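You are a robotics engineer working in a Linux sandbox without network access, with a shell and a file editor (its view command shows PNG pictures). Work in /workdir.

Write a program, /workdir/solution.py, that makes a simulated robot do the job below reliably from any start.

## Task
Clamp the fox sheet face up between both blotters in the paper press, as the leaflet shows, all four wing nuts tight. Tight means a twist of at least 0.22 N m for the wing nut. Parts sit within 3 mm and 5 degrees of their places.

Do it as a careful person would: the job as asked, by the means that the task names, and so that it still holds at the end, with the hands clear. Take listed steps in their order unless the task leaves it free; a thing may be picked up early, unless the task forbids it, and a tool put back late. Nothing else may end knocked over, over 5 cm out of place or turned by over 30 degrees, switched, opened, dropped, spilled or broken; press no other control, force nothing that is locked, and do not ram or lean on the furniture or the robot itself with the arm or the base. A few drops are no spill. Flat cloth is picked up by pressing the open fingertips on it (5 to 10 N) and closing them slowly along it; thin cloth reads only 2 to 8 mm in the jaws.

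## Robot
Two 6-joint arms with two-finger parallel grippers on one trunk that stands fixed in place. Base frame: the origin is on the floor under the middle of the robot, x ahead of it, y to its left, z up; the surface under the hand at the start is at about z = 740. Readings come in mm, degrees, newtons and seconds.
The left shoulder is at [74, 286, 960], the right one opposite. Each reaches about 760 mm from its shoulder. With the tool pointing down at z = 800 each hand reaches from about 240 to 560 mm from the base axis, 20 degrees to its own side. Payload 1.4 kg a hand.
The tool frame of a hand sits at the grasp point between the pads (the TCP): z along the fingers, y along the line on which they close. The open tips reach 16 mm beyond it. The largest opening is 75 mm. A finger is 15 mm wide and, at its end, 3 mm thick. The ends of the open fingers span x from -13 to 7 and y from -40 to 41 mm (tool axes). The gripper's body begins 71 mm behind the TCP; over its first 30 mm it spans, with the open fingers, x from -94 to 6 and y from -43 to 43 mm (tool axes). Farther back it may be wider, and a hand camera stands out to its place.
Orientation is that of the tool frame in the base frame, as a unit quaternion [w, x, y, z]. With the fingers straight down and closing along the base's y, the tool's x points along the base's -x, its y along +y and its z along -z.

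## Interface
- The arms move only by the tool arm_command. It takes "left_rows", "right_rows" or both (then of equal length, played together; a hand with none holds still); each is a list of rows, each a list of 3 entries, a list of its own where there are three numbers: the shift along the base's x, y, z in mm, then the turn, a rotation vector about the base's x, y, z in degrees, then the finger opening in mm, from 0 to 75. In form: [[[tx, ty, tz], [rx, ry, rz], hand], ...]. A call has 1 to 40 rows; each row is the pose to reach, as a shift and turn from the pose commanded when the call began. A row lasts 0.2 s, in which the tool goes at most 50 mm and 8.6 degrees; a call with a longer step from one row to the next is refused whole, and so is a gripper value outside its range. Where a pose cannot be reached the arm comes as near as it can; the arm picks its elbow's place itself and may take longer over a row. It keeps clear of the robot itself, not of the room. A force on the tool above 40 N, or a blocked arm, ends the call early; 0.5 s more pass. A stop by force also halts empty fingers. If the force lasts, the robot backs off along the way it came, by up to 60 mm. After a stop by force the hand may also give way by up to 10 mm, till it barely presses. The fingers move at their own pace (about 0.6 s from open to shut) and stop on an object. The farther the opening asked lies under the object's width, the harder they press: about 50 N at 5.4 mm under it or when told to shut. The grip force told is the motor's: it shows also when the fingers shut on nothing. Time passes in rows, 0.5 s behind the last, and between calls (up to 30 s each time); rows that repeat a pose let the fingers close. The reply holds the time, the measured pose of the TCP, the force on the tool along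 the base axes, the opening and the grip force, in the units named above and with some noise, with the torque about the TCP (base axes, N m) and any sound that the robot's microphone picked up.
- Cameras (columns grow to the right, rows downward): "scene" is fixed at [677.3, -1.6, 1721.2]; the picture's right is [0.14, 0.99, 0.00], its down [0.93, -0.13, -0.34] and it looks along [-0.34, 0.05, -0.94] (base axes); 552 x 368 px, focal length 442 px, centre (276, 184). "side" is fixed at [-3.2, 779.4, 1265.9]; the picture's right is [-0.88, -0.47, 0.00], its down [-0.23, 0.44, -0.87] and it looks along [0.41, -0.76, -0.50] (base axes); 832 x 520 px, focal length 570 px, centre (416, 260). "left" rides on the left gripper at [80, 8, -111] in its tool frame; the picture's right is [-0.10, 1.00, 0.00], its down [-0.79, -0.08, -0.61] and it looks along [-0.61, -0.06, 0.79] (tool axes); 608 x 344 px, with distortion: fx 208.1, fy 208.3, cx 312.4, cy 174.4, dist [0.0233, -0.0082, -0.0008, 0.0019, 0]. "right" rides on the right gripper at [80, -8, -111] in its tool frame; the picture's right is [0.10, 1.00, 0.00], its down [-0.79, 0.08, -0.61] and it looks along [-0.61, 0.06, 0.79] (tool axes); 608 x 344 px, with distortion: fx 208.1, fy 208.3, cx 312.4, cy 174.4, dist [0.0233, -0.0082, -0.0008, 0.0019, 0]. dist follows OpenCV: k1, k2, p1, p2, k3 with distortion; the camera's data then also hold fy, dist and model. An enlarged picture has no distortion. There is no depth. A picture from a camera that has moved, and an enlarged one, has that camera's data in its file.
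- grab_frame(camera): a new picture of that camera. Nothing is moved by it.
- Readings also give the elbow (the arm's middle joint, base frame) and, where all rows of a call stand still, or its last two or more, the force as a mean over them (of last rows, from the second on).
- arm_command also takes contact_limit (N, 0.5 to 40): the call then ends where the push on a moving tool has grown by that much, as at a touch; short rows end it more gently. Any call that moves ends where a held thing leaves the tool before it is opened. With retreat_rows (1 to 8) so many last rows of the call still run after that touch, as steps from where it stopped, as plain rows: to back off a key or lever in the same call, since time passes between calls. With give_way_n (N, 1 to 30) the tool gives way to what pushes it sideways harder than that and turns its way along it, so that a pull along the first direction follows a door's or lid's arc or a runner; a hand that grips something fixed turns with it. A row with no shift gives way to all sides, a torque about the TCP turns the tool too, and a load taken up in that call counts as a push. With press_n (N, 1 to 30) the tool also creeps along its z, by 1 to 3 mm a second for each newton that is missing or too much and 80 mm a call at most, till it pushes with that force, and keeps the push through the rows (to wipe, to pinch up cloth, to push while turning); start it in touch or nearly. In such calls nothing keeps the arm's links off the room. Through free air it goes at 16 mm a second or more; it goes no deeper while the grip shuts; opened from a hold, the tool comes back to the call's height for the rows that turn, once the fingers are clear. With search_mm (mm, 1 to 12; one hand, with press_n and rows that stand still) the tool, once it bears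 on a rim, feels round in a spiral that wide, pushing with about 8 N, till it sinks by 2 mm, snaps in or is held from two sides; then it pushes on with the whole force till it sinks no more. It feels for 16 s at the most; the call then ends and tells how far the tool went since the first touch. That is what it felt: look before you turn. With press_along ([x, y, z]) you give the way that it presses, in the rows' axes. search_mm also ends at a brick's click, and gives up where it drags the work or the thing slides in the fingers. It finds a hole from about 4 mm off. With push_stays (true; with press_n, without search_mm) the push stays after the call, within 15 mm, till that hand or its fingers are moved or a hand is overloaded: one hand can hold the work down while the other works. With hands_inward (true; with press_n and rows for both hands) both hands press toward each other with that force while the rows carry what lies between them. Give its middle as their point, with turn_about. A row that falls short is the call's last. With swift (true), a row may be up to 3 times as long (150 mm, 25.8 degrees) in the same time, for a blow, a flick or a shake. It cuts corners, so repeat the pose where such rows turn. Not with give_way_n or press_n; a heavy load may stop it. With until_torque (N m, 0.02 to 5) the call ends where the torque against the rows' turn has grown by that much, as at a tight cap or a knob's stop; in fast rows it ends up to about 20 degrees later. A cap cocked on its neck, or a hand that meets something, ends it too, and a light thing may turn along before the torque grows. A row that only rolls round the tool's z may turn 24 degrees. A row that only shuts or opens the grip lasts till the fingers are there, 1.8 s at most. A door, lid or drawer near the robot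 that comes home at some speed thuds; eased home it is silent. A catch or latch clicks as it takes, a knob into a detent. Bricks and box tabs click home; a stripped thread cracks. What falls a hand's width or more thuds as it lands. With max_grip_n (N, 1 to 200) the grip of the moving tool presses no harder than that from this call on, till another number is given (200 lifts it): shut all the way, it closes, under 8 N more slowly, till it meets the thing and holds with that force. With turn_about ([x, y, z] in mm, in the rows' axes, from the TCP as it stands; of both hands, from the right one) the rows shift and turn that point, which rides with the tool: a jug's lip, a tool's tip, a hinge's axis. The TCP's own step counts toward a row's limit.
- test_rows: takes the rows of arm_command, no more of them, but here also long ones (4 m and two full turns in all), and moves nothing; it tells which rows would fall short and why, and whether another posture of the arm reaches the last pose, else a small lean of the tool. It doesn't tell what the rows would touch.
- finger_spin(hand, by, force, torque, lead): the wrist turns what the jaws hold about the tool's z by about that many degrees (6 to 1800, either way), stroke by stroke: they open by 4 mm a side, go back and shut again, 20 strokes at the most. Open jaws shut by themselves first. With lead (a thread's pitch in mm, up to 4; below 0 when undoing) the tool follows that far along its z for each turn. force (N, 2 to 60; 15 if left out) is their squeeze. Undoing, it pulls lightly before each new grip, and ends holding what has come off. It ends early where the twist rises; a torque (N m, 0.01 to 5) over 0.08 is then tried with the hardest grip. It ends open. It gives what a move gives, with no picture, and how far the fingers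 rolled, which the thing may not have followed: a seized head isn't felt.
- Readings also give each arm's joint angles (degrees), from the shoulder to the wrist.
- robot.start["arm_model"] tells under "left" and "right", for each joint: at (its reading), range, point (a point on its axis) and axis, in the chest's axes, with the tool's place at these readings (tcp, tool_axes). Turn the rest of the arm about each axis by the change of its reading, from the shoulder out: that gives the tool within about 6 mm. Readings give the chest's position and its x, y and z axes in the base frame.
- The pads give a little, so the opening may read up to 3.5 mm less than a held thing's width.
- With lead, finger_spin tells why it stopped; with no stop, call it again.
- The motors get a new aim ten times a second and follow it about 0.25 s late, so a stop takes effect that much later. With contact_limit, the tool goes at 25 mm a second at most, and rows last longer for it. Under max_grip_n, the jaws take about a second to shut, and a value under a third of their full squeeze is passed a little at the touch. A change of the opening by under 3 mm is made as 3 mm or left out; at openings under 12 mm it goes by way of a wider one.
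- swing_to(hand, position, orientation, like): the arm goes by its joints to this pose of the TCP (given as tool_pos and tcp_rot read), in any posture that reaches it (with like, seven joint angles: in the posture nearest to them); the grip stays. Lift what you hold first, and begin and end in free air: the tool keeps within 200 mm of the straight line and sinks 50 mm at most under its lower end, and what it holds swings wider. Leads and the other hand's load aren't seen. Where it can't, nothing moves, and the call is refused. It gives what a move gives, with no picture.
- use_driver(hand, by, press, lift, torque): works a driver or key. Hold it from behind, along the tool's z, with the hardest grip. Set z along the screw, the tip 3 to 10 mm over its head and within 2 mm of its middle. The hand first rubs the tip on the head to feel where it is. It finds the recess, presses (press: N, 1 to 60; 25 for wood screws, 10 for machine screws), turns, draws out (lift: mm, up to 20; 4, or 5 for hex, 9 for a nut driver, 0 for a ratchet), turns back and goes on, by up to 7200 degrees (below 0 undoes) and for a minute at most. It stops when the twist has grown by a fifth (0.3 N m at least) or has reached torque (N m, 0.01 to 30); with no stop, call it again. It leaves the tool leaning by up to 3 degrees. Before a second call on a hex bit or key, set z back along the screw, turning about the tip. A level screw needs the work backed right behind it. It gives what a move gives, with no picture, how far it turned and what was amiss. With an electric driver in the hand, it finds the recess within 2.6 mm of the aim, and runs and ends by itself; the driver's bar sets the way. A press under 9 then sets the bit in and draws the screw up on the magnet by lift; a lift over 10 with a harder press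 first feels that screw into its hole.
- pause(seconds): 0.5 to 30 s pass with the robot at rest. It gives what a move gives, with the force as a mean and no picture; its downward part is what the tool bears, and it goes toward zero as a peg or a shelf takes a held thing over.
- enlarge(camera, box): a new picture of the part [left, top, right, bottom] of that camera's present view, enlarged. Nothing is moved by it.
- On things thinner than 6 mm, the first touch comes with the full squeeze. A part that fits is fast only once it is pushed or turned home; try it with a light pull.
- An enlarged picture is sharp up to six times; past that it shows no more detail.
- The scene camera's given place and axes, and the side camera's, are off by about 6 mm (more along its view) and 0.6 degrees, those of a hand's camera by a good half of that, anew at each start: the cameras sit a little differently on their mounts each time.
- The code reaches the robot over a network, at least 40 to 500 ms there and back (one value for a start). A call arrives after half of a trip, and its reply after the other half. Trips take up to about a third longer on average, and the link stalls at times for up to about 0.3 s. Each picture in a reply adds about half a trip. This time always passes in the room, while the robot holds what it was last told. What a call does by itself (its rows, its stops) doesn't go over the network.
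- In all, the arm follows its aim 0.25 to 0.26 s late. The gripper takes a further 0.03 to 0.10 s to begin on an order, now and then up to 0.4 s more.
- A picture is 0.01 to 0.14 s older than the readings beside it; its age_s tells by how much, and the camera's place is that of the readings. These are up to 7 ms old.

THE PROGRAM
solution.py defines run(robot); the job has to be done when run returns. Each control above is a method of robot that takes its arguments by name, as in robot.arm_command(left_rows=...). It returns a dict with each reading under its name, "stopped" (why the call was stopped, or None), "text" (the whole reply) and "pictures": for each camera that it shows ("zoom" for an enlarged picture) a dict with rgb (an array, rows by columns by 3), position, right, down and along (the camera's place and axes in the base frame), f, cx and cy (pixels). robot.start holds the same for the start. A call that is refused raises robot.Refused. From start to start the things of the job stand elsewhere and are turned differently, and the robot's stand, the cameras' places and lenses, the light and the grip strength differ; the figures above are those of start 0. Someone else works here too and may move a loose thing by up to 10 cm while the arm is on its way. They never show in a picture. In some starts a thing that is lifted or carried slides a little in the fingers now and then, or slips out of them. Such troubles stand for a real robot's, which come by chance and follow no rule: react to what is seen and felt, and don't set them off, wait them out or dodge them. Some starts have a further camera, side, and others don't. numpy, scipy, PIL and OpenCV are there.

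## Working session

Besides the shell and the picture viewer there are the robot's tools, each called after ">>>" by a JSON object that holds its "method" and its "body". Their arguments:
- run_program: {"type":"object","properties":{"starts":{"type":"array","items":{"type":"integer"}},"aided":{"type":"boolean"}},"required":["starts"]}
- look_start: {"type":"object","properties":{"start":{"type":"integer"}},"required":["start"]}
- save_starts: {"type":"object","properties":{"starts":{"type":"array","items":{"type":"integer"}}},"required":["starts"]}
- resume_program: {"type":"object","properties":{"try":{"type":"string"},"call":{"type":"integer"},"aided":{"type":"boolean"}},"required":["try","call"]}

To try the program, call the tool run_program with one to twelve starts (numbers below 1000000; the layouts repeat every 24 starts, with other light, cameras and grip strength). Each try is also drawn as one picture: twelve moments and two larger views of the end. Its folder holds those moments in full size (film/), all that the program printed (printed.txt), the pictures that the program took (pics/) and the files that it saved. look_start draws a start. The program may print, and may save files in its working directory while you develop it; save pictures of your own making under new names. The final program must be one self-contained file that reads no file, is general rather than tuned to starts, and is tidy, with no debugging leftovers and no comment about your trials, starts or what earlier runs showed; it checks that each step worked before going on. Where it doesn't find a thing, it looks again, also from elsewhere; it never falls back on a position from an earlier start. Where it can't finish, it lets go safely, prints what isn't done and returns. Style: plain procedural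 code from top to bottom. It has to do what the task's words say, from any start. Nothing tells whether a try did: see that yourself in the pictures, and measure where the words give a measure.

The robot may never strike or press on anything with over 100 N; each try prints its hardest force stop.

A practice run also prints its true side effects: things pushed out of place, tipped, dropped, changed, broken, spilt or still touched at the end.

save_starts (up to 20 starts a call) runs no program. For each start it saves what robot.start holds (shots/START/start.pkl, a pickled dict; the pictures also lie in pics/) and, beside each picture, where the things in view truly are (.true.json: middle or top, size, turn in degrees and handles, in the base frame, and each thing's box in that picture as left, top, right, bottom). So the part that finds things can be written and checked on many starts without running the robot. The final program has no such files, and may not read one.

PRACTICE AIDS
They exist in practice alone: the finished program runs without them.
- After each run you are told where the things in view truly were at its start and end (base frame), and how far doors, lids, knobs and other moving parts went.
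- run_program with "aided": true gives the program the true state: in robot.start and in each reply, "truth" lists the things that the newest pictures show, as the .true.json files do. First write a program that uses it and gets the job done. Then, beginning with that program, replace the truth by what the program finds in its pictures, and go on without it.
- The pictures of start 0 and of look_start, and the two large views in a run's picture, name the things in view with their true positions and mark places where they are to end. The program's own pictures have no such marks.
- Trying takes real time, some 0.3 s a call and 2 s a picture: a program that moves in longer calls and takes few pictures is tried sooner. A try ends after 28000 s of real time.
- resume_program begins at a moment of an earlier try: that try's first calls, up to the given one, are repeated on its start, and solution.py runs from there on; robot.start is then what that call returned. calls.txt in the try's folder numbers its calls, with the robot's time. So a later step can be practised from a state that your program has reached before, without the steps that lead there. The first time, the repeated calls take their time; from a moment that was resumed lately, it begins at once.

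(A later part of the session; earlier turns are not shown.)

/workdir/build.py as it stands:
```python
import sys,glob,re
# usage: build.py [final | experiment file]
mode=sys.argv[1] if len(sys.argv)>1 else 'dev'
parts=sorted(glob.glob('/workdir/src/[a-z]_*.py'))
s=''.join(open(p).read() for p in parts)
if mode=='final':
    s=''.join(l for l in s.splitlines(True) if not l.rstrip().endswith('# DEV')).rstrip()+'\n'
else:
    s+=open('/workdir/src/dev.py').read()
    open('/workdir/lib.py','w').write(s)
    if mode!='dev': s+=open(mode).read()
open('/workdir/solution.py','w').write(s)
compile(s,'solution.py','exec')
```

```bash
cd /workdir && cat src/l_moving.py src/m_steps.py
```

```text
# ---------------------------------------------------------------- moving things to where the arms can work

# The larger this is, in square mm, the later the towed press swings in behind its stud.
SWING_LAG = 36000


def see_press(guesses, reach):
    """Measures with the fixed camera where the closed press stands, which is near one of the guessed bases."""
    plates = [base @ inv(job.base) @ job.plate.T for base in guesses]
    view = scene_view([apply(T, corners(PRESS)) for T in plates], reach + 15)
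    guesses = nudged(best_overlaps(view, COVERED_PLATE, plates, reach)[0])
    T, found = best_fit(view, COVERED_PLATE, guesses, 5, [30, 30, 0.02, 0.02, 0.02, 5], 0.9)
    show("press", view, between(plates[0], T), found)  # DEV
    if found < 0.6:
        raise Trouble("the press is not where it was")
    press_is_at(levelled(levelled(T, job.plate.T[2, 3]) @ inv(job.plate.T) @ job.base, BASE_Z))


def leading_seat(shift):
    return max(job.seats, key=lambda seat: stud_tip(seat) @ shift)


def towed(shift):
    """Where the base ends when its leading stud is drawn along by the shift: it swings in behind that stud."""
    seat, base = leading_seat(shift), job.base
    for _ in range(5):
        tip = stud_tip(seat, base)
        swing_in = np.degrees(np.cross(tip - base[:3, 3], shift / 5)[2] / SWING_LAG)
        base = shifted(turned(base, tip, Z, swing_in), shift / 5)
    return base


def off_path(target, points):
    """How far the points lie from the ground that the press may sweep on its way to the target."""
    way = between(job.base, target)
    return np.min([box_distance(twisted(job.base, share * way * [1, 1, 1, 1, 1, turn]), (*PRESS, 200), points)
                   for share in np.linspace(0, 1, 10) for turn in (0.3, 1.5)], axis=0)


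def within_one_reach(base, spare):
    seats = sorted(job.seats, key=lambda seat: -stud_tip(seat, base)[0])
    return any(all(spin_room(arm, seat, base) > spare for seat in seats) for arm in job.arms)


def working_place():
    """The nearest place for the press where one hand can turn all four nuts."""
    if within_one_reach(job.base, 6 if job.home is None else 2) and over_board(job.base[:3, 3], -22):
        return job.base
    rack = apply(job.rack, along_sides(corners((50, 70)), 6)[0])
    shifts = sorted(itertools.product(range(-200, 41, 10), range(-105, 361, 15), [0]), key=lambda d: np.hypot(1.2 * d[0], d[1]))
    bases = [towed(np.array(shift, float)) for shift in shifts if np.hypot(*shift[:2]) > 24]
    for inset, spare in ((72, 15), (58, 12), (45, 9), (40, 7), (32, 5)):
        for base in bases:
            if (over_board(base[:3, 3], -inset) and within_one_reach(base, spare)
                    and off_path(base, rack).min() > min(10, off_path(job.base, rack).min() - 3)):
                return base
    raise Trouble("there is no place where a hand reaches all four studs")


def haul(arm, way, weight=0.0):
    """Slides the gripped press along the twist, bearing this weight, and lets go; tells how far the hand came.

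    The pull that this takes is learnt from how far the soft arm falls short or runs ahead.
    """
    start, length, share = tool_pose(arm), np.linalg.norm(way[:2]) + 0.01, 0.0
    pull = 2 * unit(way[:3])
    for _ in range(int(length / 20) + 10):
        step = 30 if (1 - share) * length > 50 else 15
        goal = twisted(start, way * min(share + step / length, 1))
        goal[2, 3] = tool_pose(arm)[2, 3]
        arm.burden = -pull - weight * Z
        checked(glide(arm, goal, speed=6))
        share = between(start, tool_pose(arm))[:2] @ way[:2] / length ** 2
        log("haul", share * length, pull[:2], between(goal, tool_pose(arm)), arm.force)  # DEV
        if (1 - share) * length < 3 or arm.adrift:
            break
        short = between(tool_pose(arm), goal)[:3] * [1, 1, 0]
        pull = pull + (0.09 if short @ pull > 0 else 0.16) * short
        pull = pull * min(1, 16 / np.linalg.norm(pull))
    arm.burden = 0 * Z
    checked(send(arm, joint_rows(arm, [arm.q], 8)))
    come = between(start, tool_pose(arm)) * [1, 1, 0, 0, 0, 1]
    let_go(arm, NUT_OPENING, "laid")
    checked(rise(arm, 45))
    park(arm)
    return come


def take_stud(arm, seat, yaw):
    if seat.nut:
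        foot, gap, wings = come_to_nut(arm, seat)
        return take_hub(arm, foot + gap * Z, wings_at(arm, foot, wings)[0])

    def round_stud(tip):
        return tips_round(tip - 4 * Z, pointing_down(yaw, SPIN_LEAN), tip[2] - 0.75 * bare_length(seat))

    tip = stud_tip(seat)
    travel(arm, shifted(round_stud(tip), 22 * Z), 36)
    tip = find_stud(hand_view(arm, [tip, tip - 20 * Z], 26), seat, tip, 18)
    checked(glide(arm, shifted(round_stud(tip), 14 * Z), round_stud(tip), speed=8))
    return shut_round(arm, round_stud(tip), 8)


def tow_press(target):
    """Draws the press along by a stud, so that nothing rubs on the sheets, which are not clamped yet."""
    seat = leading_seat(between(job.base, target)[:3])
    shift, options = stud_tip(seat, target) - stud_tip(seat), []
    for arm, turn in itertools.product(job.arms, range(-80, 81, 20)):
        yaw = heading(stud_tip(seat) - arm.root) + turn
        T = on_stud(seat, yaw, SPIN_LEAN)
        room = min(room_for(arm, T, NUT_OPENING, names_at(seat)), joints_for(arm, shifted(T, shift + 40 * Z))[1], 12)
        options.append((room - abs(turn) / 100, arm, yaw))
    room, arm, yaw = max(options, key=lambda o: o[0])
    if room < 0:
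        raise Trouble("no hand can draw the press to where it is wanted")
    log("TOW", arm.name, seat.index, shift, between(job.base, target), room)  # DEV
    job.home = job.base if job.home is None else job.home
    take_stud(arm, seat, yaw)
    guess = towed(haul(arm, np.r_[shift, 0, 0, 0])[:3])
    see_press([turned(guess, stud_tip(seat, guess), Z, a) for a in (0, 4, -4, 8, -8, 12, -12, 16, -16)], 16)
    rel("blotter", "press plate")  # DEV


def plan_slide(target):
    """The arm and the grip on the handle with which the press can be slid to the target."""
    options, skip = [], ["handle", "plate", "stud", "base"] + [name_of(part) for part in press_parts()]
    for arm, (grip, lean) in itertools.product(job.arms, handle_grips()):
        ends = [job.plate.T @ grip, target @ inv(job.base) @ job.plate.T @ grip]
        room = room_along(arm, ends + [shifted(T, 45 * Z) for T in ends])
        if (room > 1 and posture_ok(arm, ends[0], HANDLE_OPENING, 1, skip[:2])
                and posture_ok(arm, ends[1], HANDLE_OPENING, 5, skip)):
            options.append((min(room, 24) - abs(lean) / 4, arm, grip))
    if not options:
        raise Trouble("no hand can slide the press to where it is wanted")
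    return max(options, key=lambda o: o[0])[1:]


def slide_press(target):
    """Slides the clamped press by its handle, with a part of its weight taken off the board."""
    arm, grip = plan_slide(target)
    log("SLIDE", arm.name, grip[:3, 2], between(job.base, target))  # DEV
    plate = job.plate.T
    take_handle(arm, grip)
    come = haul(arm, between(job.base, target), 4)
    job.plate.T = plate
    see_press(swivelled(twisted(job.base, come), (0, 4, -4)), 20)
    rel("blotter", "press plate")  # DEV


def setting_down(kind, hold, R, spot):
    """The tool pose, turned as R, in which the held part or the fingers just touch the spot."""
    T = pose(R, spot - R @ apply(hold, kind.middle))
    lowest = np.vstack([apply(T @ hold, np.vstack(kind.body)), apply(T, TIP_CORNERS)])[:, 2].min()
    return shifted(T, (spot[2] - lowest) * Z)


def righting_lean(kind, hold, wanted=0):
    """The lean in which the hand holds the part most nearly at the wanted tilt, and by how much it misses that."""
    misses = {lean: abs(tipped(kind, pose(pointing_down(0, lean), 0 * Z) @ hold) - wanted) for lean in range(-28, 45, 3)}
    return min(misses.items(), key=lambda item: item[1])


def free_spots(part, near, target):
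    """Places on the board with room for the fingers and off the press's way; roomy ones near the point come first."""
    grid = itertools.product(np.arange(30 - BOARD[0], 120, 20), np.arange(30 - BOARD[1], BOARD[1] - 29, 20), [0])
    spots = apply(job.board, list(grid))
    room = clearances(np.c_[spots + 8 * Z, np.zeros(len(spots))][:, None], ["table", "board", name_of(part)]).min(0)
    cost = np.linalg.norm(spots - near, axis=1) - np.minimum(room, 60) - 25 * over_board(spots, -45)
    free = (room > 42) & (off_path(target, spots) > 52)
    return spots[free][np.argsort(cost[free])]


def ways_to_take(part, righting, original=None):
    """Arm, grip (turn and lean) and the lean for setting down, for the proper grips on a part; the best first.

    A nut that has tipped beyond its side is righted in steps, from one way of resting to the next.
    """
    options, tilt = [], tilt_of(part.T)
    wanted, allowed = (0, 50) if part.kind is WASHER else (0, 35) if tilt < 105 else (85, 12) if tilt < 150 else (118, 12)
    skews = (0, 10, -10, 20, -20) if part.kind is WASHER and not lies_flat(part) else (0,)
    for arm, lean in itertools.product(job.arms, range(-25, 45, 6)):
        for turn, askew in itertools.product([best_grip(arm, part, lean)[1]] if lies_flat(part) else (0, 180), skews):
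            T = grip_pose(part, turn + askew, lean)
            later, miss = righting_lean(part.kind, inv(T) @ part.T, wanted) if righting else (lean, 0)
            room = room_for(arm, T, grip_size(part)[1], [name_of(original or part)]) if miss < allowed else 0
            if room > 0:
                rating = min(room, 8) - miss / 2 - (abs(lean - 8) + abs(later - 8)) / 12 - abs(askew) / 2 + whim()
                options.append((rating, arm, (turn + askew, lean), later))
    return [option[1:] for option in sorted(options, key=lambda o: -o[0])]


def ways_to_pinch(part):
    """The same for any way at all to get the fingertips round a part that is hemmed in."""
    options = []
    for arm, grip in itertools.product(job.arms, itertools.product(range(0, 360, 15), range(-24, 45, 11), (0, 5, -5))):
        turn, lean, back = grip
        room = room_for(arm, grip_pose(part, *grip), grip_size(part, turn)[1], [name_of(part)])
        if room > 0:
            rating = min(room, 5) - abs(back) / 3 - abs(lean - 8) / 12 - abs(wrap(turn, 90)) / 30 + whim()
            options.append((rating, arm, grip, lean))
    return [option[1:] for option in sorted(options, key=lambda o: -o[0])]


def plan_setting_down(arm, part, hold, lean, takers, target):
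    """The tool pose that sets the part on a free spot: upright for one of the takers, else ready for righting.

    A nut is held poorly by its wing tips, so it is not carried far that way.
    """
    near = np.mean([hand.root * [1, 1, 0] + [330, 0, BOARD_Z] for hand in [arm] + takers[:1]], axis=0)
    if part.kind is NUT and not lies_flat(part):
        near, takers = (3 * part.T[:3, 3] + near) / 4, takers and job.arms
    for spot in free_spots(part, near, target)[:40]:
        for turn in (0, 30, -30, 60, -60, 90, -90):
            T = setting_down(part.kind, hold, pointing_down(heading(spot - arm.root) + turn, lean), spot)
            if room_for(arm, T, grip_size(part)[1], [name_of(part)]) < 3:
                continue
            laid = SimpleNamespace(kind=part.kind, T=T @ hold)
            if tipped(part.kind, laid.T) > 55:
                if ways_to_take(laid, True, part):
                    return T
                continue
            laid.T = levelled(laid.T, spot[2] - underside(part.kind))
            if not takers or any(best_grip(taker, laid, SPIN_LEAN, part)[0] > 4 for taker in takers):
                return T
    return None


def set_down(arm, T):
    part = arm.held
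    travel(arm, shifted(T, 35 * Z))
    settle(arm, shifted(T, 35 * Z), 3, 2)
    try:
        bear_down(arm, T, 2)
    except Slip:
        print("A part shifted in the fingers as it was set down.")
    let_go(arm, min(75, max(arm.gap, grip_size(part)[0]) + 16))
    checked(rise(arm, 40))
    look_at(arm, part, 14)
    to_floor(part)


def moves_for(parts, takers):
    """Parts, each with ways to take it and with the hands that should reach it afterwards; the most useful first."""
    for righting, wanted in ((True, takers), (True, []), (False, [])):
        for part in parts:
            if (wanted is takers or not lies_flat(part)) and whim() < 4:
                yield part, ways_to_take(part, righting), wanted
    for part in parts:
        yield part, ways_to_pinch(part), []


def move_small(parts, takers, target):
    """Brings one of the washers or nuts to a free spot off the press's way, if it can be upright and to a taker."""
    for part, ways, wanted in moves_for(parts, takers):
        for arm, grip, later in ways[:12]:
            T = plan_setting_down(arm, part, inv(grip_pose(part, *grip)) @ part.T, later, wanted, target)
            if T is not None:
                log("MOVE", arm.name, part.T[:3, 3], tilt_of(part.T), grip, later, T[:3, 3])  # DEV
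                if pick_small(arm, part, *grip):
                    set_down(arm, T)
                return
    raise Trouble("no hand can move a loose part to a better place")


# ---------------------------------------------------------------- the steps of the job

def loose(parts):
    return [part for part in parts if part.state == "loose"]


def in_the_way(target):
    """The loose parts that the press would meet on its way to the target."""
    if np.linalg.norm(between(job.base, target)) < 1:
        return []
    return [part for part in loose(job.washers + job.nuts) if off_path(target, part.T[:3, 3]) < 16 + part.kind.half[0]]


def plan_washer(target):
    """The best way to bring a flat washer straight to a bare stud, or None; those in the press's way go first."""
    options, first = [], [name_of(part) for part in in_the_way(target)]
    for arm, lean in itertools.product(job.arms, (SPIN_LEAN, 0, 22)):
        takes = [best_grip(arm, part, lean) + (part,) for part in loose(job.washers) if lies_flat(part)]
        puts = [best_approach(arm, seat, lean) + (seat,) for seat in job.seats if not seat.washer]
        for (take_room, turn, part), (put_room, yaw, seat) in itertools.product(takes, puts):
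            if take_room > 0 and put_room > 3:
                rating = min(take_room, put_room, 8) - abs(lean - SPIN_LEAN) / 6 + 20 * (name_of(part) in first) + whim()
                options.append((rating, arm, part, turn, lean, seat, yaw))
    return max(options, key=lambda o: o[0])[1:] if options else None


def bring_press():
    """Looks afresh at the press's way to its working place; clears a part off that way, or else tows the press."""
    survey()
    target = working_place()
    if in_the_way(target):
        move_small(in_the_way(target), [], target)
    elif target is not job.base:
        tow_press(target)


def put_washers():
    for _ in range(20):
        bare = [seat for seat in job.seats if not seat.washer]
        if not bare:
            rel("blotter", "press plate", "spacer washer"); snapshot("washers")  # DEV
            return
        if not loose(job.washers):
            raise Trouble("a washer was not found")
        target = working_place()
        option = plan_washer(target)
        takers = [arm for arm in job.arms if any(best_approach(arm, seat, SPIN_LEAN)[0] > 3 for seat in bare)]
        if option:
            arm, part, turn, lean, seat, yaw = option
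            log("WASHER", arm.name, part.T[:3, 3], turn, lean, seat.index, yaw)  # DEV
            if pick_small(arm, part, turn, lean):
                fit_washer(arm, seat, yaw)
        elif target is job.base or takers and (in_the_way(target) or not all(map(lies_flat, loose(job.washers)))):
            first = [name_of(part) for part in in_the_way(target)]
            move_small(sorted(loose(job.washers), key=lambda w: (name_of(w) not in first, lies_flat(w))), takers, target)
        else:
            bring_press()
    raise Trouble("the washers are not all on")


def plan_nut():
    """The best way to bring a standing nut straight to a stud that has none, or None."""
    options = []
    for seat in job.seats:
        for arm in [] if seat.nut else spinners(seat):
            for part in filter(lies_flat, loose(job.nuts)):
                room, turn = best_grip(arm, part, SPIN_LEAN)
                if room > 0:
                    rating = min(room, 6) + min(spin_room(arm, seat), 10) / 2 - part.T[1, 3] / 1000 + whim()
                    options.append((rating, arm, part, turn, seat))
    return max(options, key=lambda o: o[0])[1:] if options else None


def bring_nut(bare):
    """Starts a nut on a stud or, where none lies ready for that, moves one to where it can be taken to the bare one."""
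    option = plan_nut()
    if option:
        arm, part, turn, seat = option
        log("NUT", arm.name, part.T[:3, 3], turn, seat.index)  # DEV
        if pick_small(arm, part, turn, SPIN_LEAN):
            start_nut(arm, seat)
    else:
        move_small(sorted(loose(job.nuts), key=lambda nut: -nut.T[1, 3] - 30 * whim()), spinners(bare), job.base)


def put_nuts():
    for _ in range(30):
        target = working_place()
        started = [seat for seat in job.seats if seat.nut and not seat.down]
        bare = [seat for seat in job.seats if not seat.nut]
        if target is not job.base:
            bring_press()
        elif started:
            arms = spinners(started[0])
            run_down(min(arms, key=lambda arm: np.linalg.norm(tool_pose(arm)[:3, 3] - stud_tip(started[0]))), started[0])
            rel("blotter", "fox sheet"); snapshot("down%d" % sum(seat.down for seat in job.seats))  # DEV
        elif not bare:
            return
        elif not loose(job.nuts):
            raise Trouble("a nut was not found")
        else:
            bring_nut(bare[0])
    raise Trouble("the nuts are not all on")


def tighten_nuts():
    """Goes round crosswise until none of the nuts gives any more at the full twist."""
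    firm = 0
    for seat in job.seats * 9:
        arms = spinners(seat)
        if not arms:
            bring_press()
            continue
        tight, went = tighten(max(arms, key=lambda arm: arm.side), seat)
        firm = 0 if not tight else firm + 1 if went < 12 else 1
        rel("blotter", "press plate")  # DEV
        if firm == 4:
            snapshot("tight")  # DEV
            return
    raise Trouble("the nuts are not all tight")


def return_press():
    for shift, turn in ((5, 3), (8, 5), (20, 10)):
        way = between(job.base, job.base if job.home is None else job.home)
        if np.linalg.norm(way[:2]) < shift and abs(way[5]) < turn:
            return
        slide_press(job.home)
    raise Trouble("the press is not back at its place")


def calibrate_arms():
    for arm in job.arms:
        if not arm.calibrated:
            calibrate(arm)
    snapshot("cal")  # DEV


# ---------------------------------------------------------------- recovery

def put_away(arm):
    """Sets a held washer or nut down on a free spot."""
    part = arm.held
    checked(rise(arm, 35))
    T = plan_setting_down(arm, part, arm.hold, righting_lean(part.kind, arm.hold)[0], [], job.base)
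    if T is None:
        raise Trouble("there is no free spot for the part in the hand")
    set_down(arm, T)


def on_a_stud(part, T):
    """Whether the part is a nut that is so low over a stud that its thread may have taken."""
    return part.kind is NUT and any(np.linalg.norm(T[:3, 3] - stud_tip(seat) + 8 * Z) < 14 for seat in job.seats)


def make_safe(arm):
    """Relaxes the arm, sets down what it holds, except a sheet, and takes the hand clear."""
    part = arm.held
    arm.burden = arm.burden * Z * (not job.closed)
    note(job.robot.pause(seconds=1))
    if arm.adrift:
        regain(arm)
    send(arm, joint_rows(arm, [against_friction(arm, arm.q, arm.q)], 8))
    if any(part is sheet for sheet in job.sheets):
        checked(rise(arm, 30))
        return
    if part is job.plate and arm.gap > 12 and not job.closed:
        put_plate_back(arm)
    elif part and part is not job.plate and arm.gap > 2 and not on_a_stud(part, tool_pose(arm) @ arm.hold):
        put_away(arm)
    release(arm)


def release(arm):
    """Opens the hand where it is and takes it up where it is near anything."""
    arm.burden = 0 * Z
    let_go(arm, max(arm.opening, arm.gap + 20))
    if job.closed:
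        job.plate.T, job.plate.state = plate_place(), "laid"
    if clearance(arm_balls(arm, arm.q, arm.opening)) < 25:
        rise(arm, 40)


def lower_load(arm):
    """Lowers what the hand holds until it is just over whatever is beneath."""
    for _ in range(4):
        glide(arm, shifted(tool_pose(arm), -max(0, clearance(tool_balls(tool_pose(arm), arm.opening, arm.load))) * Z), speed=8)


def withdraw(arm):
    """Lets go safely of anything that the hand still holds and folds the arm away."""
    for action in (make_safe, lower_load, release):
        try:
            if arm.held or arm.opening < 10:
                action(arm)
        except (Trouble, job.robot.Refused) as trouble:
            print("While letting go: %s." % trouble)
    try:
        park(arm)
    except (Trouble, job.robot.Refused) as trouble:
        print("The %s arm is not folded away: %s." % (arm.name, trouble))


def progress():
    return job.stacked + job.closed + sum(bool(seat.washer) + bool(seat.nut) + seat.down for seat in job.seats)


def whim():
    """A random amount for rating a choice; it grows with the setbacks since the last progress, so other ways get tried."""
    return 2.5 * job.setbacks * job.chance.random() if job.setbacks and progress() <= job.reached else 0.0


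def attempt(step):
    """Runs a step; after trouble it makes the hands safe, looks round anew and goes on with the step."""
    job.setbacks, job.reached = 0, progress()
    while True:
        try:
            if job.troubled:
                for arm in job.arms:
                    make_safe(arm)
                survey()
                job.troubled = False
            return step()
        except (Trouble, job.robot.Refused) as trouble:
            log("TROUBLE", step.__name__, repr(trouble)); snapshot("trouble%d" % job.calls)  # DEV
            job.setbacks = 1 if progress() > job.reached else job.setbacks + 1
            job.troubled, job.reached = True, max(job.reached, progress())
            if job.setbacks == 12:
                raise Trouble(str(trouble))


def start_job(robot):
    job.robot = robot
    job.robot = Spy(robot)  # DEV
    job.arms = [make_arm("left"), make_arm("right")]
    note(robot.start)
    job.scene_pose = camera_pose(robot.start["pictures"]["scene"])
    job.sheets, job.plate = [new_part(kind, None, "racked") for kind, _, _ in SLOTS], new_part(PLATE, None)
    job.washers, job.nuts, job.seats = [], [], new_seats()
    job.base = job.home = None
    job.setbacks, job.chance = 0, np.random.default_rng(0)
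    job.stacked, job.surveyed, job.closed, job.troubled = 0, False, False, False


STEPS = [(survey, "finding the parts"), (calibrate_arms, "calibrating the arms"), (stack_sheets, "laying the sheets"),
         (lay_plate, "laying the plate"), (survey, "finding the washers and nuts"),
         (put_washers, "putting on the washers"), (put_nuts, "putting on the nuts"),
         (tighten_nuts, "tightening the nuts"), (survey, "looking at the press"),
         (return_press, "sliding the press back to its place")]


def do_steps(steps):
    for i, (step, _) in enumerate(steps):
        try:
            attempt(step)
        except Trouble as trouble:
            print("Not done: %s (%s)." % (", ".join(name for _, name in steps[i:]), trouble))
            return False
    return True


def run(robot):
    start_job(robot)
    if do_steps(STEPS):
        print("The press is loaded and its four nuts are tight.")
    for arm in job.arms:
        withdraw(arm)
```

```bash
cd /workdir && cp -r src src_bak_063 && python3 build.py final && cat > lint.py <<'EOF'
import ast,re,sys
s=open('/workdir/solution.py').read()
t=ast.parse(s)
names=[]
for n in t.body:
    if isinstance(n,(ast.FunctionDef,ast.ClassDef)): names.append(n.name)
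    elif isinstance(n,ast.Assign):
        for tg in n.targets:
            for x in ast.walk(tg):
                if isinstance(x,ast.Name): names.append(x.id)
loads={}
for x in ast.walk(t):
    if isinstance(x,ast.Name) and isinstance(x.ctx,ast.Load): loads[x.id]=loads.get(x.id,0)+1
print('unused top:',[n for n in names if n not in loads])
print('dups',[n for n in set(names) if names.count(n)>1])
import builtins
for f in ast.walk(t):
    if isinstance(f,ast.FunctionDef):
        st={x.id for x in ast.walk(f) if isinstance(x,ast.Name) and isinstance(x.ctx,ast.Store)}|{a.arg for a in f.args.args}
        ld={x.id for x in ast.walk(f) if isinstance(x,ast.Name) and isinstance(x.ctx,ast.Load)}
        u=[v for v in st-ld if v!='_']
        if u and not any(u==[v] for v in ()) and set(u)-{'on'}: print('unused in',f.name,u)
        sh=[v for v in st if v in names]
        if sh: print('shadow in',f.name,sh)
allst={x.id for x in ast.walk(t) if isinstance(x,ast.Name) and isinstance(x.ctx,ast.Store)}|{a.arg for x in ast.walk(t) if isinstance(x,ast.arguments) for a in x.args+([x.vararg] if x.vararg else [])+([x.kwarg] if x.kwarg else [])}|{x.name for x in ast.walk(t) if isinstance(x,(ast.FunctionDef,ast.ClassDef))}|{x.name for x in ast.walk(t) if isinstance(x,ast.ExceptHandler)}
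print('undefined:',[n for n in loads if n not in allst and not hasattr(builtins,n) and n not in('np','cv2','re','itertools','SimpleNamespace','least_squares','Rotation')])
ast_attr_st={x.attr for x in ast.walk(t) if isinstance(x,ast.Attribute) and isinstance(x.ctx,ast.Store)}|{k.arg for x in ast.walk(t) if isinstance(x,ast.Call) and getattr(x.func,'id','')=='SimpleNamespace' for k in x.keywords if k.arg}
ast_attr_ld={x.attr for x in ast.walk(t) if isinstance(x,ast.Attribute) and isinstance(x.ctx,ast.Load)}
print('attrs never read',ast_attr_st-ast_attr_ld)
L=s.splitlines()
print(len(L),'lines; >120:',sum(len(l)>120 for l in L))
if len(sys.argv)>1:
    for i,l in enumerate(L):
        if len(l)>120: print(i+1,len(l),l)
EOF
python3 lint.py 1; cat src/dev.py | head -110
```

```text
unused top: ['wood_inside', 'wood_outside', 'stud_foot', 'run']
dups []
shadow in circle ['outward']
shadow in find_edges ['peaks']
shadow in see_laid ['levers']
shadow in sliding_poses ['outward']
shadow in see_hold ['tipped']
shadow in middle_yaw ['outward']
shadow in spin_room ['outward']
shadow in take_hub ['outward']
undefined: []
attrs never read {'torque', 'tight'}
2968 lines; >120: 22
398 121     command = goal + arm.sag + FRICTION_BAND * np.clip((goal - start) / 0.12, -1, 1) - SOFTNESS * load_torques(arm, goal)
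505 122     return checked(send(arm, [forward(arm, rest + np.eye(6)[1] * a) for a in np.linspace(0, turn, int(depth / 2.5) + 3)]))
1031 121     """The base by the outline on its top; once its height is known, also by its rim, as sheets may hide that outline."""
1116 124     return [poses, [resting(kind, rot(Z, yaw) @ rot(X, 90), point, level) for level in levels for yaw in range(0, 180, 15)]]
1174 121     allowed = shown & over_board(map_points(z), 130) & (local[..., 0] > -BOARD[0] - 45) & (local[..., 0] < BOARD[0] + 22)
1567 123     near, far = [(0, y, 0) for y in (0, -8, -16)], itertools.product(range(-42, 43, 12), (0, -10, -20), range(-20, 21, 10))
1602 124     """Lets the held edge sink on the lower finger, the last bit by the opening alone: a falling sheet shifts the others."""
1785 121     """Swings the fingertips down by the wrist until they rest on something, which is expected with the TCP that high."""
2061 121     """The part's width where it is gripped, the opening with which the fingers come, and how much less they may read."""
2069 122     """The tool round a washer, the hub of a standing nut or the wing tips of a lying one; it may stay back by some mm."""
2093 130     return roomiest(arm, [(grip_pose(part, turn, lean), turn) for turn in turns], grip_size(part)[1], [name_of(original or part)])
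2121 121     return SimpleNamespace(**{**vars(view), "T": back @ view.T, "screens": [apply(back, body) for body in view.screens]})
2127 132     hold, found = best_fit(view, kind, [shifted(arm.hold, x * X) for x in (0, 2, -2, -5)], 2.5, [4, 0.3, 0.02, 0.05, 0.05, 3], 0.75)
2128 126     sunk, sunk_fit = best_fit(view, kind, [hold, shifted(hold, [-2, 0, 3])], 2.5, [4, 0.3, 2, 0.05, 0.05, 3], max(0.7, found))
2502 128     shifts = sorted(itertools.product(range(-200, 41, 10), range(-105, 361, 15), [0]), key=lambda d: np.hypot(1.2 * d[0], d[1]))
2606 121     misses = {lean: abs(tipped(kind, pose(pointing_down(0, lean), 0 * Z) @ hold) - wanted) for lean in range(-28, 45, 3)}
2626 122     wanted, allowed = (0, 50) if part.kind is WASHER else (0, 35) if tilt < 105 else (85, 12) if tilt < 150 else (118, 12)
2732 121                 rating = min(take_room, put_room, 8) - abs(lean - SPIN_LEAN) / 6 + 20 * (name_of(part) in first) + whim()
2763 121             move_small(sorted(loose(job.washers), key=lambda w: (name_of(w) not in first, lies_flat(w))), takers, target)
2802 121             run_down(min(arms, key=lambda arm: np.linalg.norm(tool_pose(arm)[:3, 3] - stud_tip(started[0]))), started[0])
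2890 127         glide(arm, shifted(tool_pose(arm), -max(0, clearance(tool_balls(tool_pose(arm), arm.opening, arm.load))) * Z), speed=8)
2912 123     """A random amount for rating a choice; it grows with the setbacks since the last progress, so other ways get tried."""
# development aids
import pickle, time, os
np.set_printoptions(precision=2, suppress=True, linewidth=200)
_n = [0]
def log(*a):
    with open('log.txt', 'a') as f:
        print('[%.0f #%d]' % (getattr(job, 'now', 0), getattr(job, 'calls', 0)), *[('%.2f' % x if isinstance(x, (float, np.floating)) else x) for x in a], file=f)
def overlay(view):
    im = np.ascontiguousarray(view.image[:, :, ::-1].astype('u1'))
    v, uv, w, g = getattr(job, 'last_fit', (None,) * 4)
    if v is view:
        for p, gg, ww in zip(uv, g, w):
            if abs(p).max() < 5000: cv2.circle(im, (int(p[0]), int(p[1])), 1, (0, 255, 0) if gg > .3 else (0, 0, 255) if ww > .3 else (255, 0, 0), -1)
    return im
def show(name, view, *a, **extra):
    _n[0] += 1
    os.makedirs('dbg', exist_ok=True)
    f = 'dbg/%03d_%s' % (_n[0], name)
    cv2.imwrite(f + '.jpg', overlay(view), [1, 88])
    pickle.dump(dict(rgb=view.image.astype('u1'), T=view.T, f=view.f, centre=view.centre, screens=view.screens, tools=[tool_pose(x) for x in job.arms], gaps=[x.gap for x in job.arms], **extra), open(f + '.pkl', 'wb'))
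    log(f[4:], *a)
def load_view(f):
    d = pickle.load(open(f, 'rb'))
    return SimpleNamespace(image=d['rgb'].astype('f4'), **d)
class Spy:
    def __init__(s, r): s.r = r; s.start = r.start; s.Refused = r.Refused; job.calls = 0; job.truth = r.start.get('truth')
    def __getattr__(s, k):
        def call(**kw):
            job.calls += 1
            r = getattr(s.r, k)(**kw)
            job.now = r.get('time_s', getattr(job, 'now', 0))
            if r.get('truth'): job.truth = r['truth']
            odd = [l for l in r['text'].split('\n') if not l.startswith(('time_s', 'left_', 'right_', 'chest', 'left joints', 'right joints', 'taken')) and 'times; it has' not in l]
            if odd: log('   >>', k, ' | '.join(odd)[:400])
            return r
        return call
KINDS = dict(NUT=NUT, WASHER=WASHER, PLATE=PLATE, BLOTTER=BLOTTER, FOX=FOX)
class _P(pickle.Pickler):
    def persistent_id(s, o):
        for k, v in KINDS.items():
            if o is v: return k
class _U(pickle.Unpickler):
    def persistent_load(s, k): return KINDS[k]
def snapshot(name):
    d = {k: v for k, v in vars(job).items() if k not in ('robot', 'last_fit')}
    with open('state_%s.pkl' % name, 'wb') as f: _P(f).dump((d, job.robot.start))
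    log('snapshot', name)
def load_state(f):
    d, start = _U(open(f, 'rb')).load()
    vars(job).update(d)
    for a in job.arms: a.burden = getattr(a, 'burden', 0 * Z)
    for k, v in dict(setbacks=0, chance=np.random.default_rng(0), home=None, stacked=3, surveyed=True, troubled=False, closed=job.plate.state=='laid').items():
        if not hasattr(job, k): setattr(job, k, v)
    if not hasattr(job, 'seats'): job.seats = new_seats()
    return start
def restore(robot, f):
    start = load_state(f); calls = job.calls
    now = robot.start
    job.robot = Spy(robot); job.robot.start = start; job.calls = calls
    if 'left_tool_pos' in now: note(now)
def truth(name):
    return [t for t in job.truth if t['name'] == name]
def shot(name, cam, P, pad):
    if cam == 'side': v = enlarged('side', camera_pose(job.robot.start['pictures']['side']), P, pad)
    elif cam == 'scene': v = scene_view(P, pad)
    else: v = hand_view(cam, P, pad)
    show(name, v); return v
def record(arm, part, options):
    with open('moves.pkl', 'ab') as f: pickle.dump((arm.name, np.array([inverse(arm, T)[0] for T in part]), arm.q, arm.held and arm.held.kind.half[0], arm.force, arm.torque, arm.gap, list(options)), f)
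def rel(*names):
    if not job.truth: return
    job.robot.grab_frame(camera='scene')
    if not truth('press base'): return log('TRUE no base')
    b=truth('press base')[0]
    log('TRUE',b['centre'][:2],b['yaw'],[(t['name'][-5:],np.subtract(t['centre'],b['centre']).tolist(),wrap(t['yaw']-b['yaw'],180),t['tilt']) for name in names for t in truth(name) if t['tilt'] not in (88,92) and t is not b])

def resume(robot, name):
    import glob
    best = None
    for f in sorted(glob.glob('/workdir/runs/*/state_%s.pkl' % name))[::-1][:60]:
        d, _ = _U(open(f, 'rb')).load()
        miss = abs(d['now'] - robot.start['time_s'])
        if best is None or miss < best[0]: best = (miss, f)
        if miss < 1.2: break
    restore(robot, best[1]); log('RESUMED', best[1][14:], best[0])

def tr(name,near):
    job.robot.grab_frame(camera='scene')
    c=[t for t in job.truth if t['name']==name]
    if not c: log('TRUE none',name);return
    t=min(c,key=lambda t:np.linalg.norm(np.subtract(t['centre'],near)))
    log('TRUE',t['name'],t['centre'],t.get('yaw'),t.get('tilt'))
    return t

def probe(arm, seat):
    foot, gap, wings = come_to_nut(arm, seat)
    take_hub(arm, foot, wings_at(arm, foot, wings)[0])
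    q0 = arm.q.copy(); c0 = inverse(arm, arm.command)[0]; out = []
    for k in range(1, 30):
        T = turned(forward(arm, c0), forward(arm, q0)[:3, 3], Z, -1.2 * k)
        send(arm, [T, T, T])
        out.append((round(float(q0[5] - arm.q[5]), 1), round(float(arm.torque[2]), 2)))
        if arm.torque[2] > 0.6: break
    log('PROBE', seat.index, out)
    send(arm, [forward(arm, arm.q)]); fingers(arm, NUT_OPENING)
    log('PROBE went', wings - see_nut(arm, seat, foot, gap, wings + np.arange(0, 180, 15))[2])
    rise(arm, 35)
```

```bash
cd /workdir && cat ed.py && grep -n "outward(" src/*.py | head; grep -n "\.torque\|tight=" src/*.py
```

```text
import re
def sub(f,a,b,n=1):
    f='/workdir/src/'+f
    s=open(f).read(); assert a in s,(f,a); open(f,'w').write(s.replace(a,b) if n==0 else s.replace(a,b,n))
def func(f,name,new):
    f='/workdir/src/'+f
    s=open(f).read()
    m=re.search(r'^def %s\(.*?(?=^\n\n(?:def |# -|[A-Z_]+ = )|\Z)'%name,s,re.S|re.M); assert m,(f,name)
    tail=s[m.end():]
    new=new.strip('\n')
    open(f,'w').write(s[:m.start()]+(new+'\n'+(tail if tail else '\n\n') if new else tail[2:]))
src/d_shapes.py:103:def outward(view, T, P, D):
src/d_shapes.py:112:    pixels, normal = outward(view, T, P, D)
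src/d_shapes.py:176:        pixels, normal = outward(view, T, *silhouette(apply(inv(T), view.T[:3, 3]), kind.body, 2 * kind.step))
src/b_arm.py:124:            arm.torque = np.array(reply[arm.name + "_wrist_torque"])
src/dev.py:69:    with open('moves.pkl', 'ab') as f: pickle.dump((arm.name, np.array([inverse(arm, T)[0] for T in part]), arm.q, arm.held and arm.held.kind.half[0], arm.force, arm.torque, arm.gap, list(options)), f)
src/dev.py:102:        out.append((round(float(q0[5] - arm.q[5]), 1), round(float(arm.torque[2]), 2)))
src/dev.py:103:        if arm.torque[2] > 0.6: break
src/j_small.py:105:    return [SimpleNamespace(index=i, washer=None, nut=None, down=False, tight=False) for i in (0, 2, 1, 3)]
src/k_nuts.py:154:        log("stroke", stroke, wrap(yaw - heading(-tool_pose(arm)[:3, 0]) - 90) + 90, arm.torque[2], arm.gap, reply["stopped"])  # DEV
```

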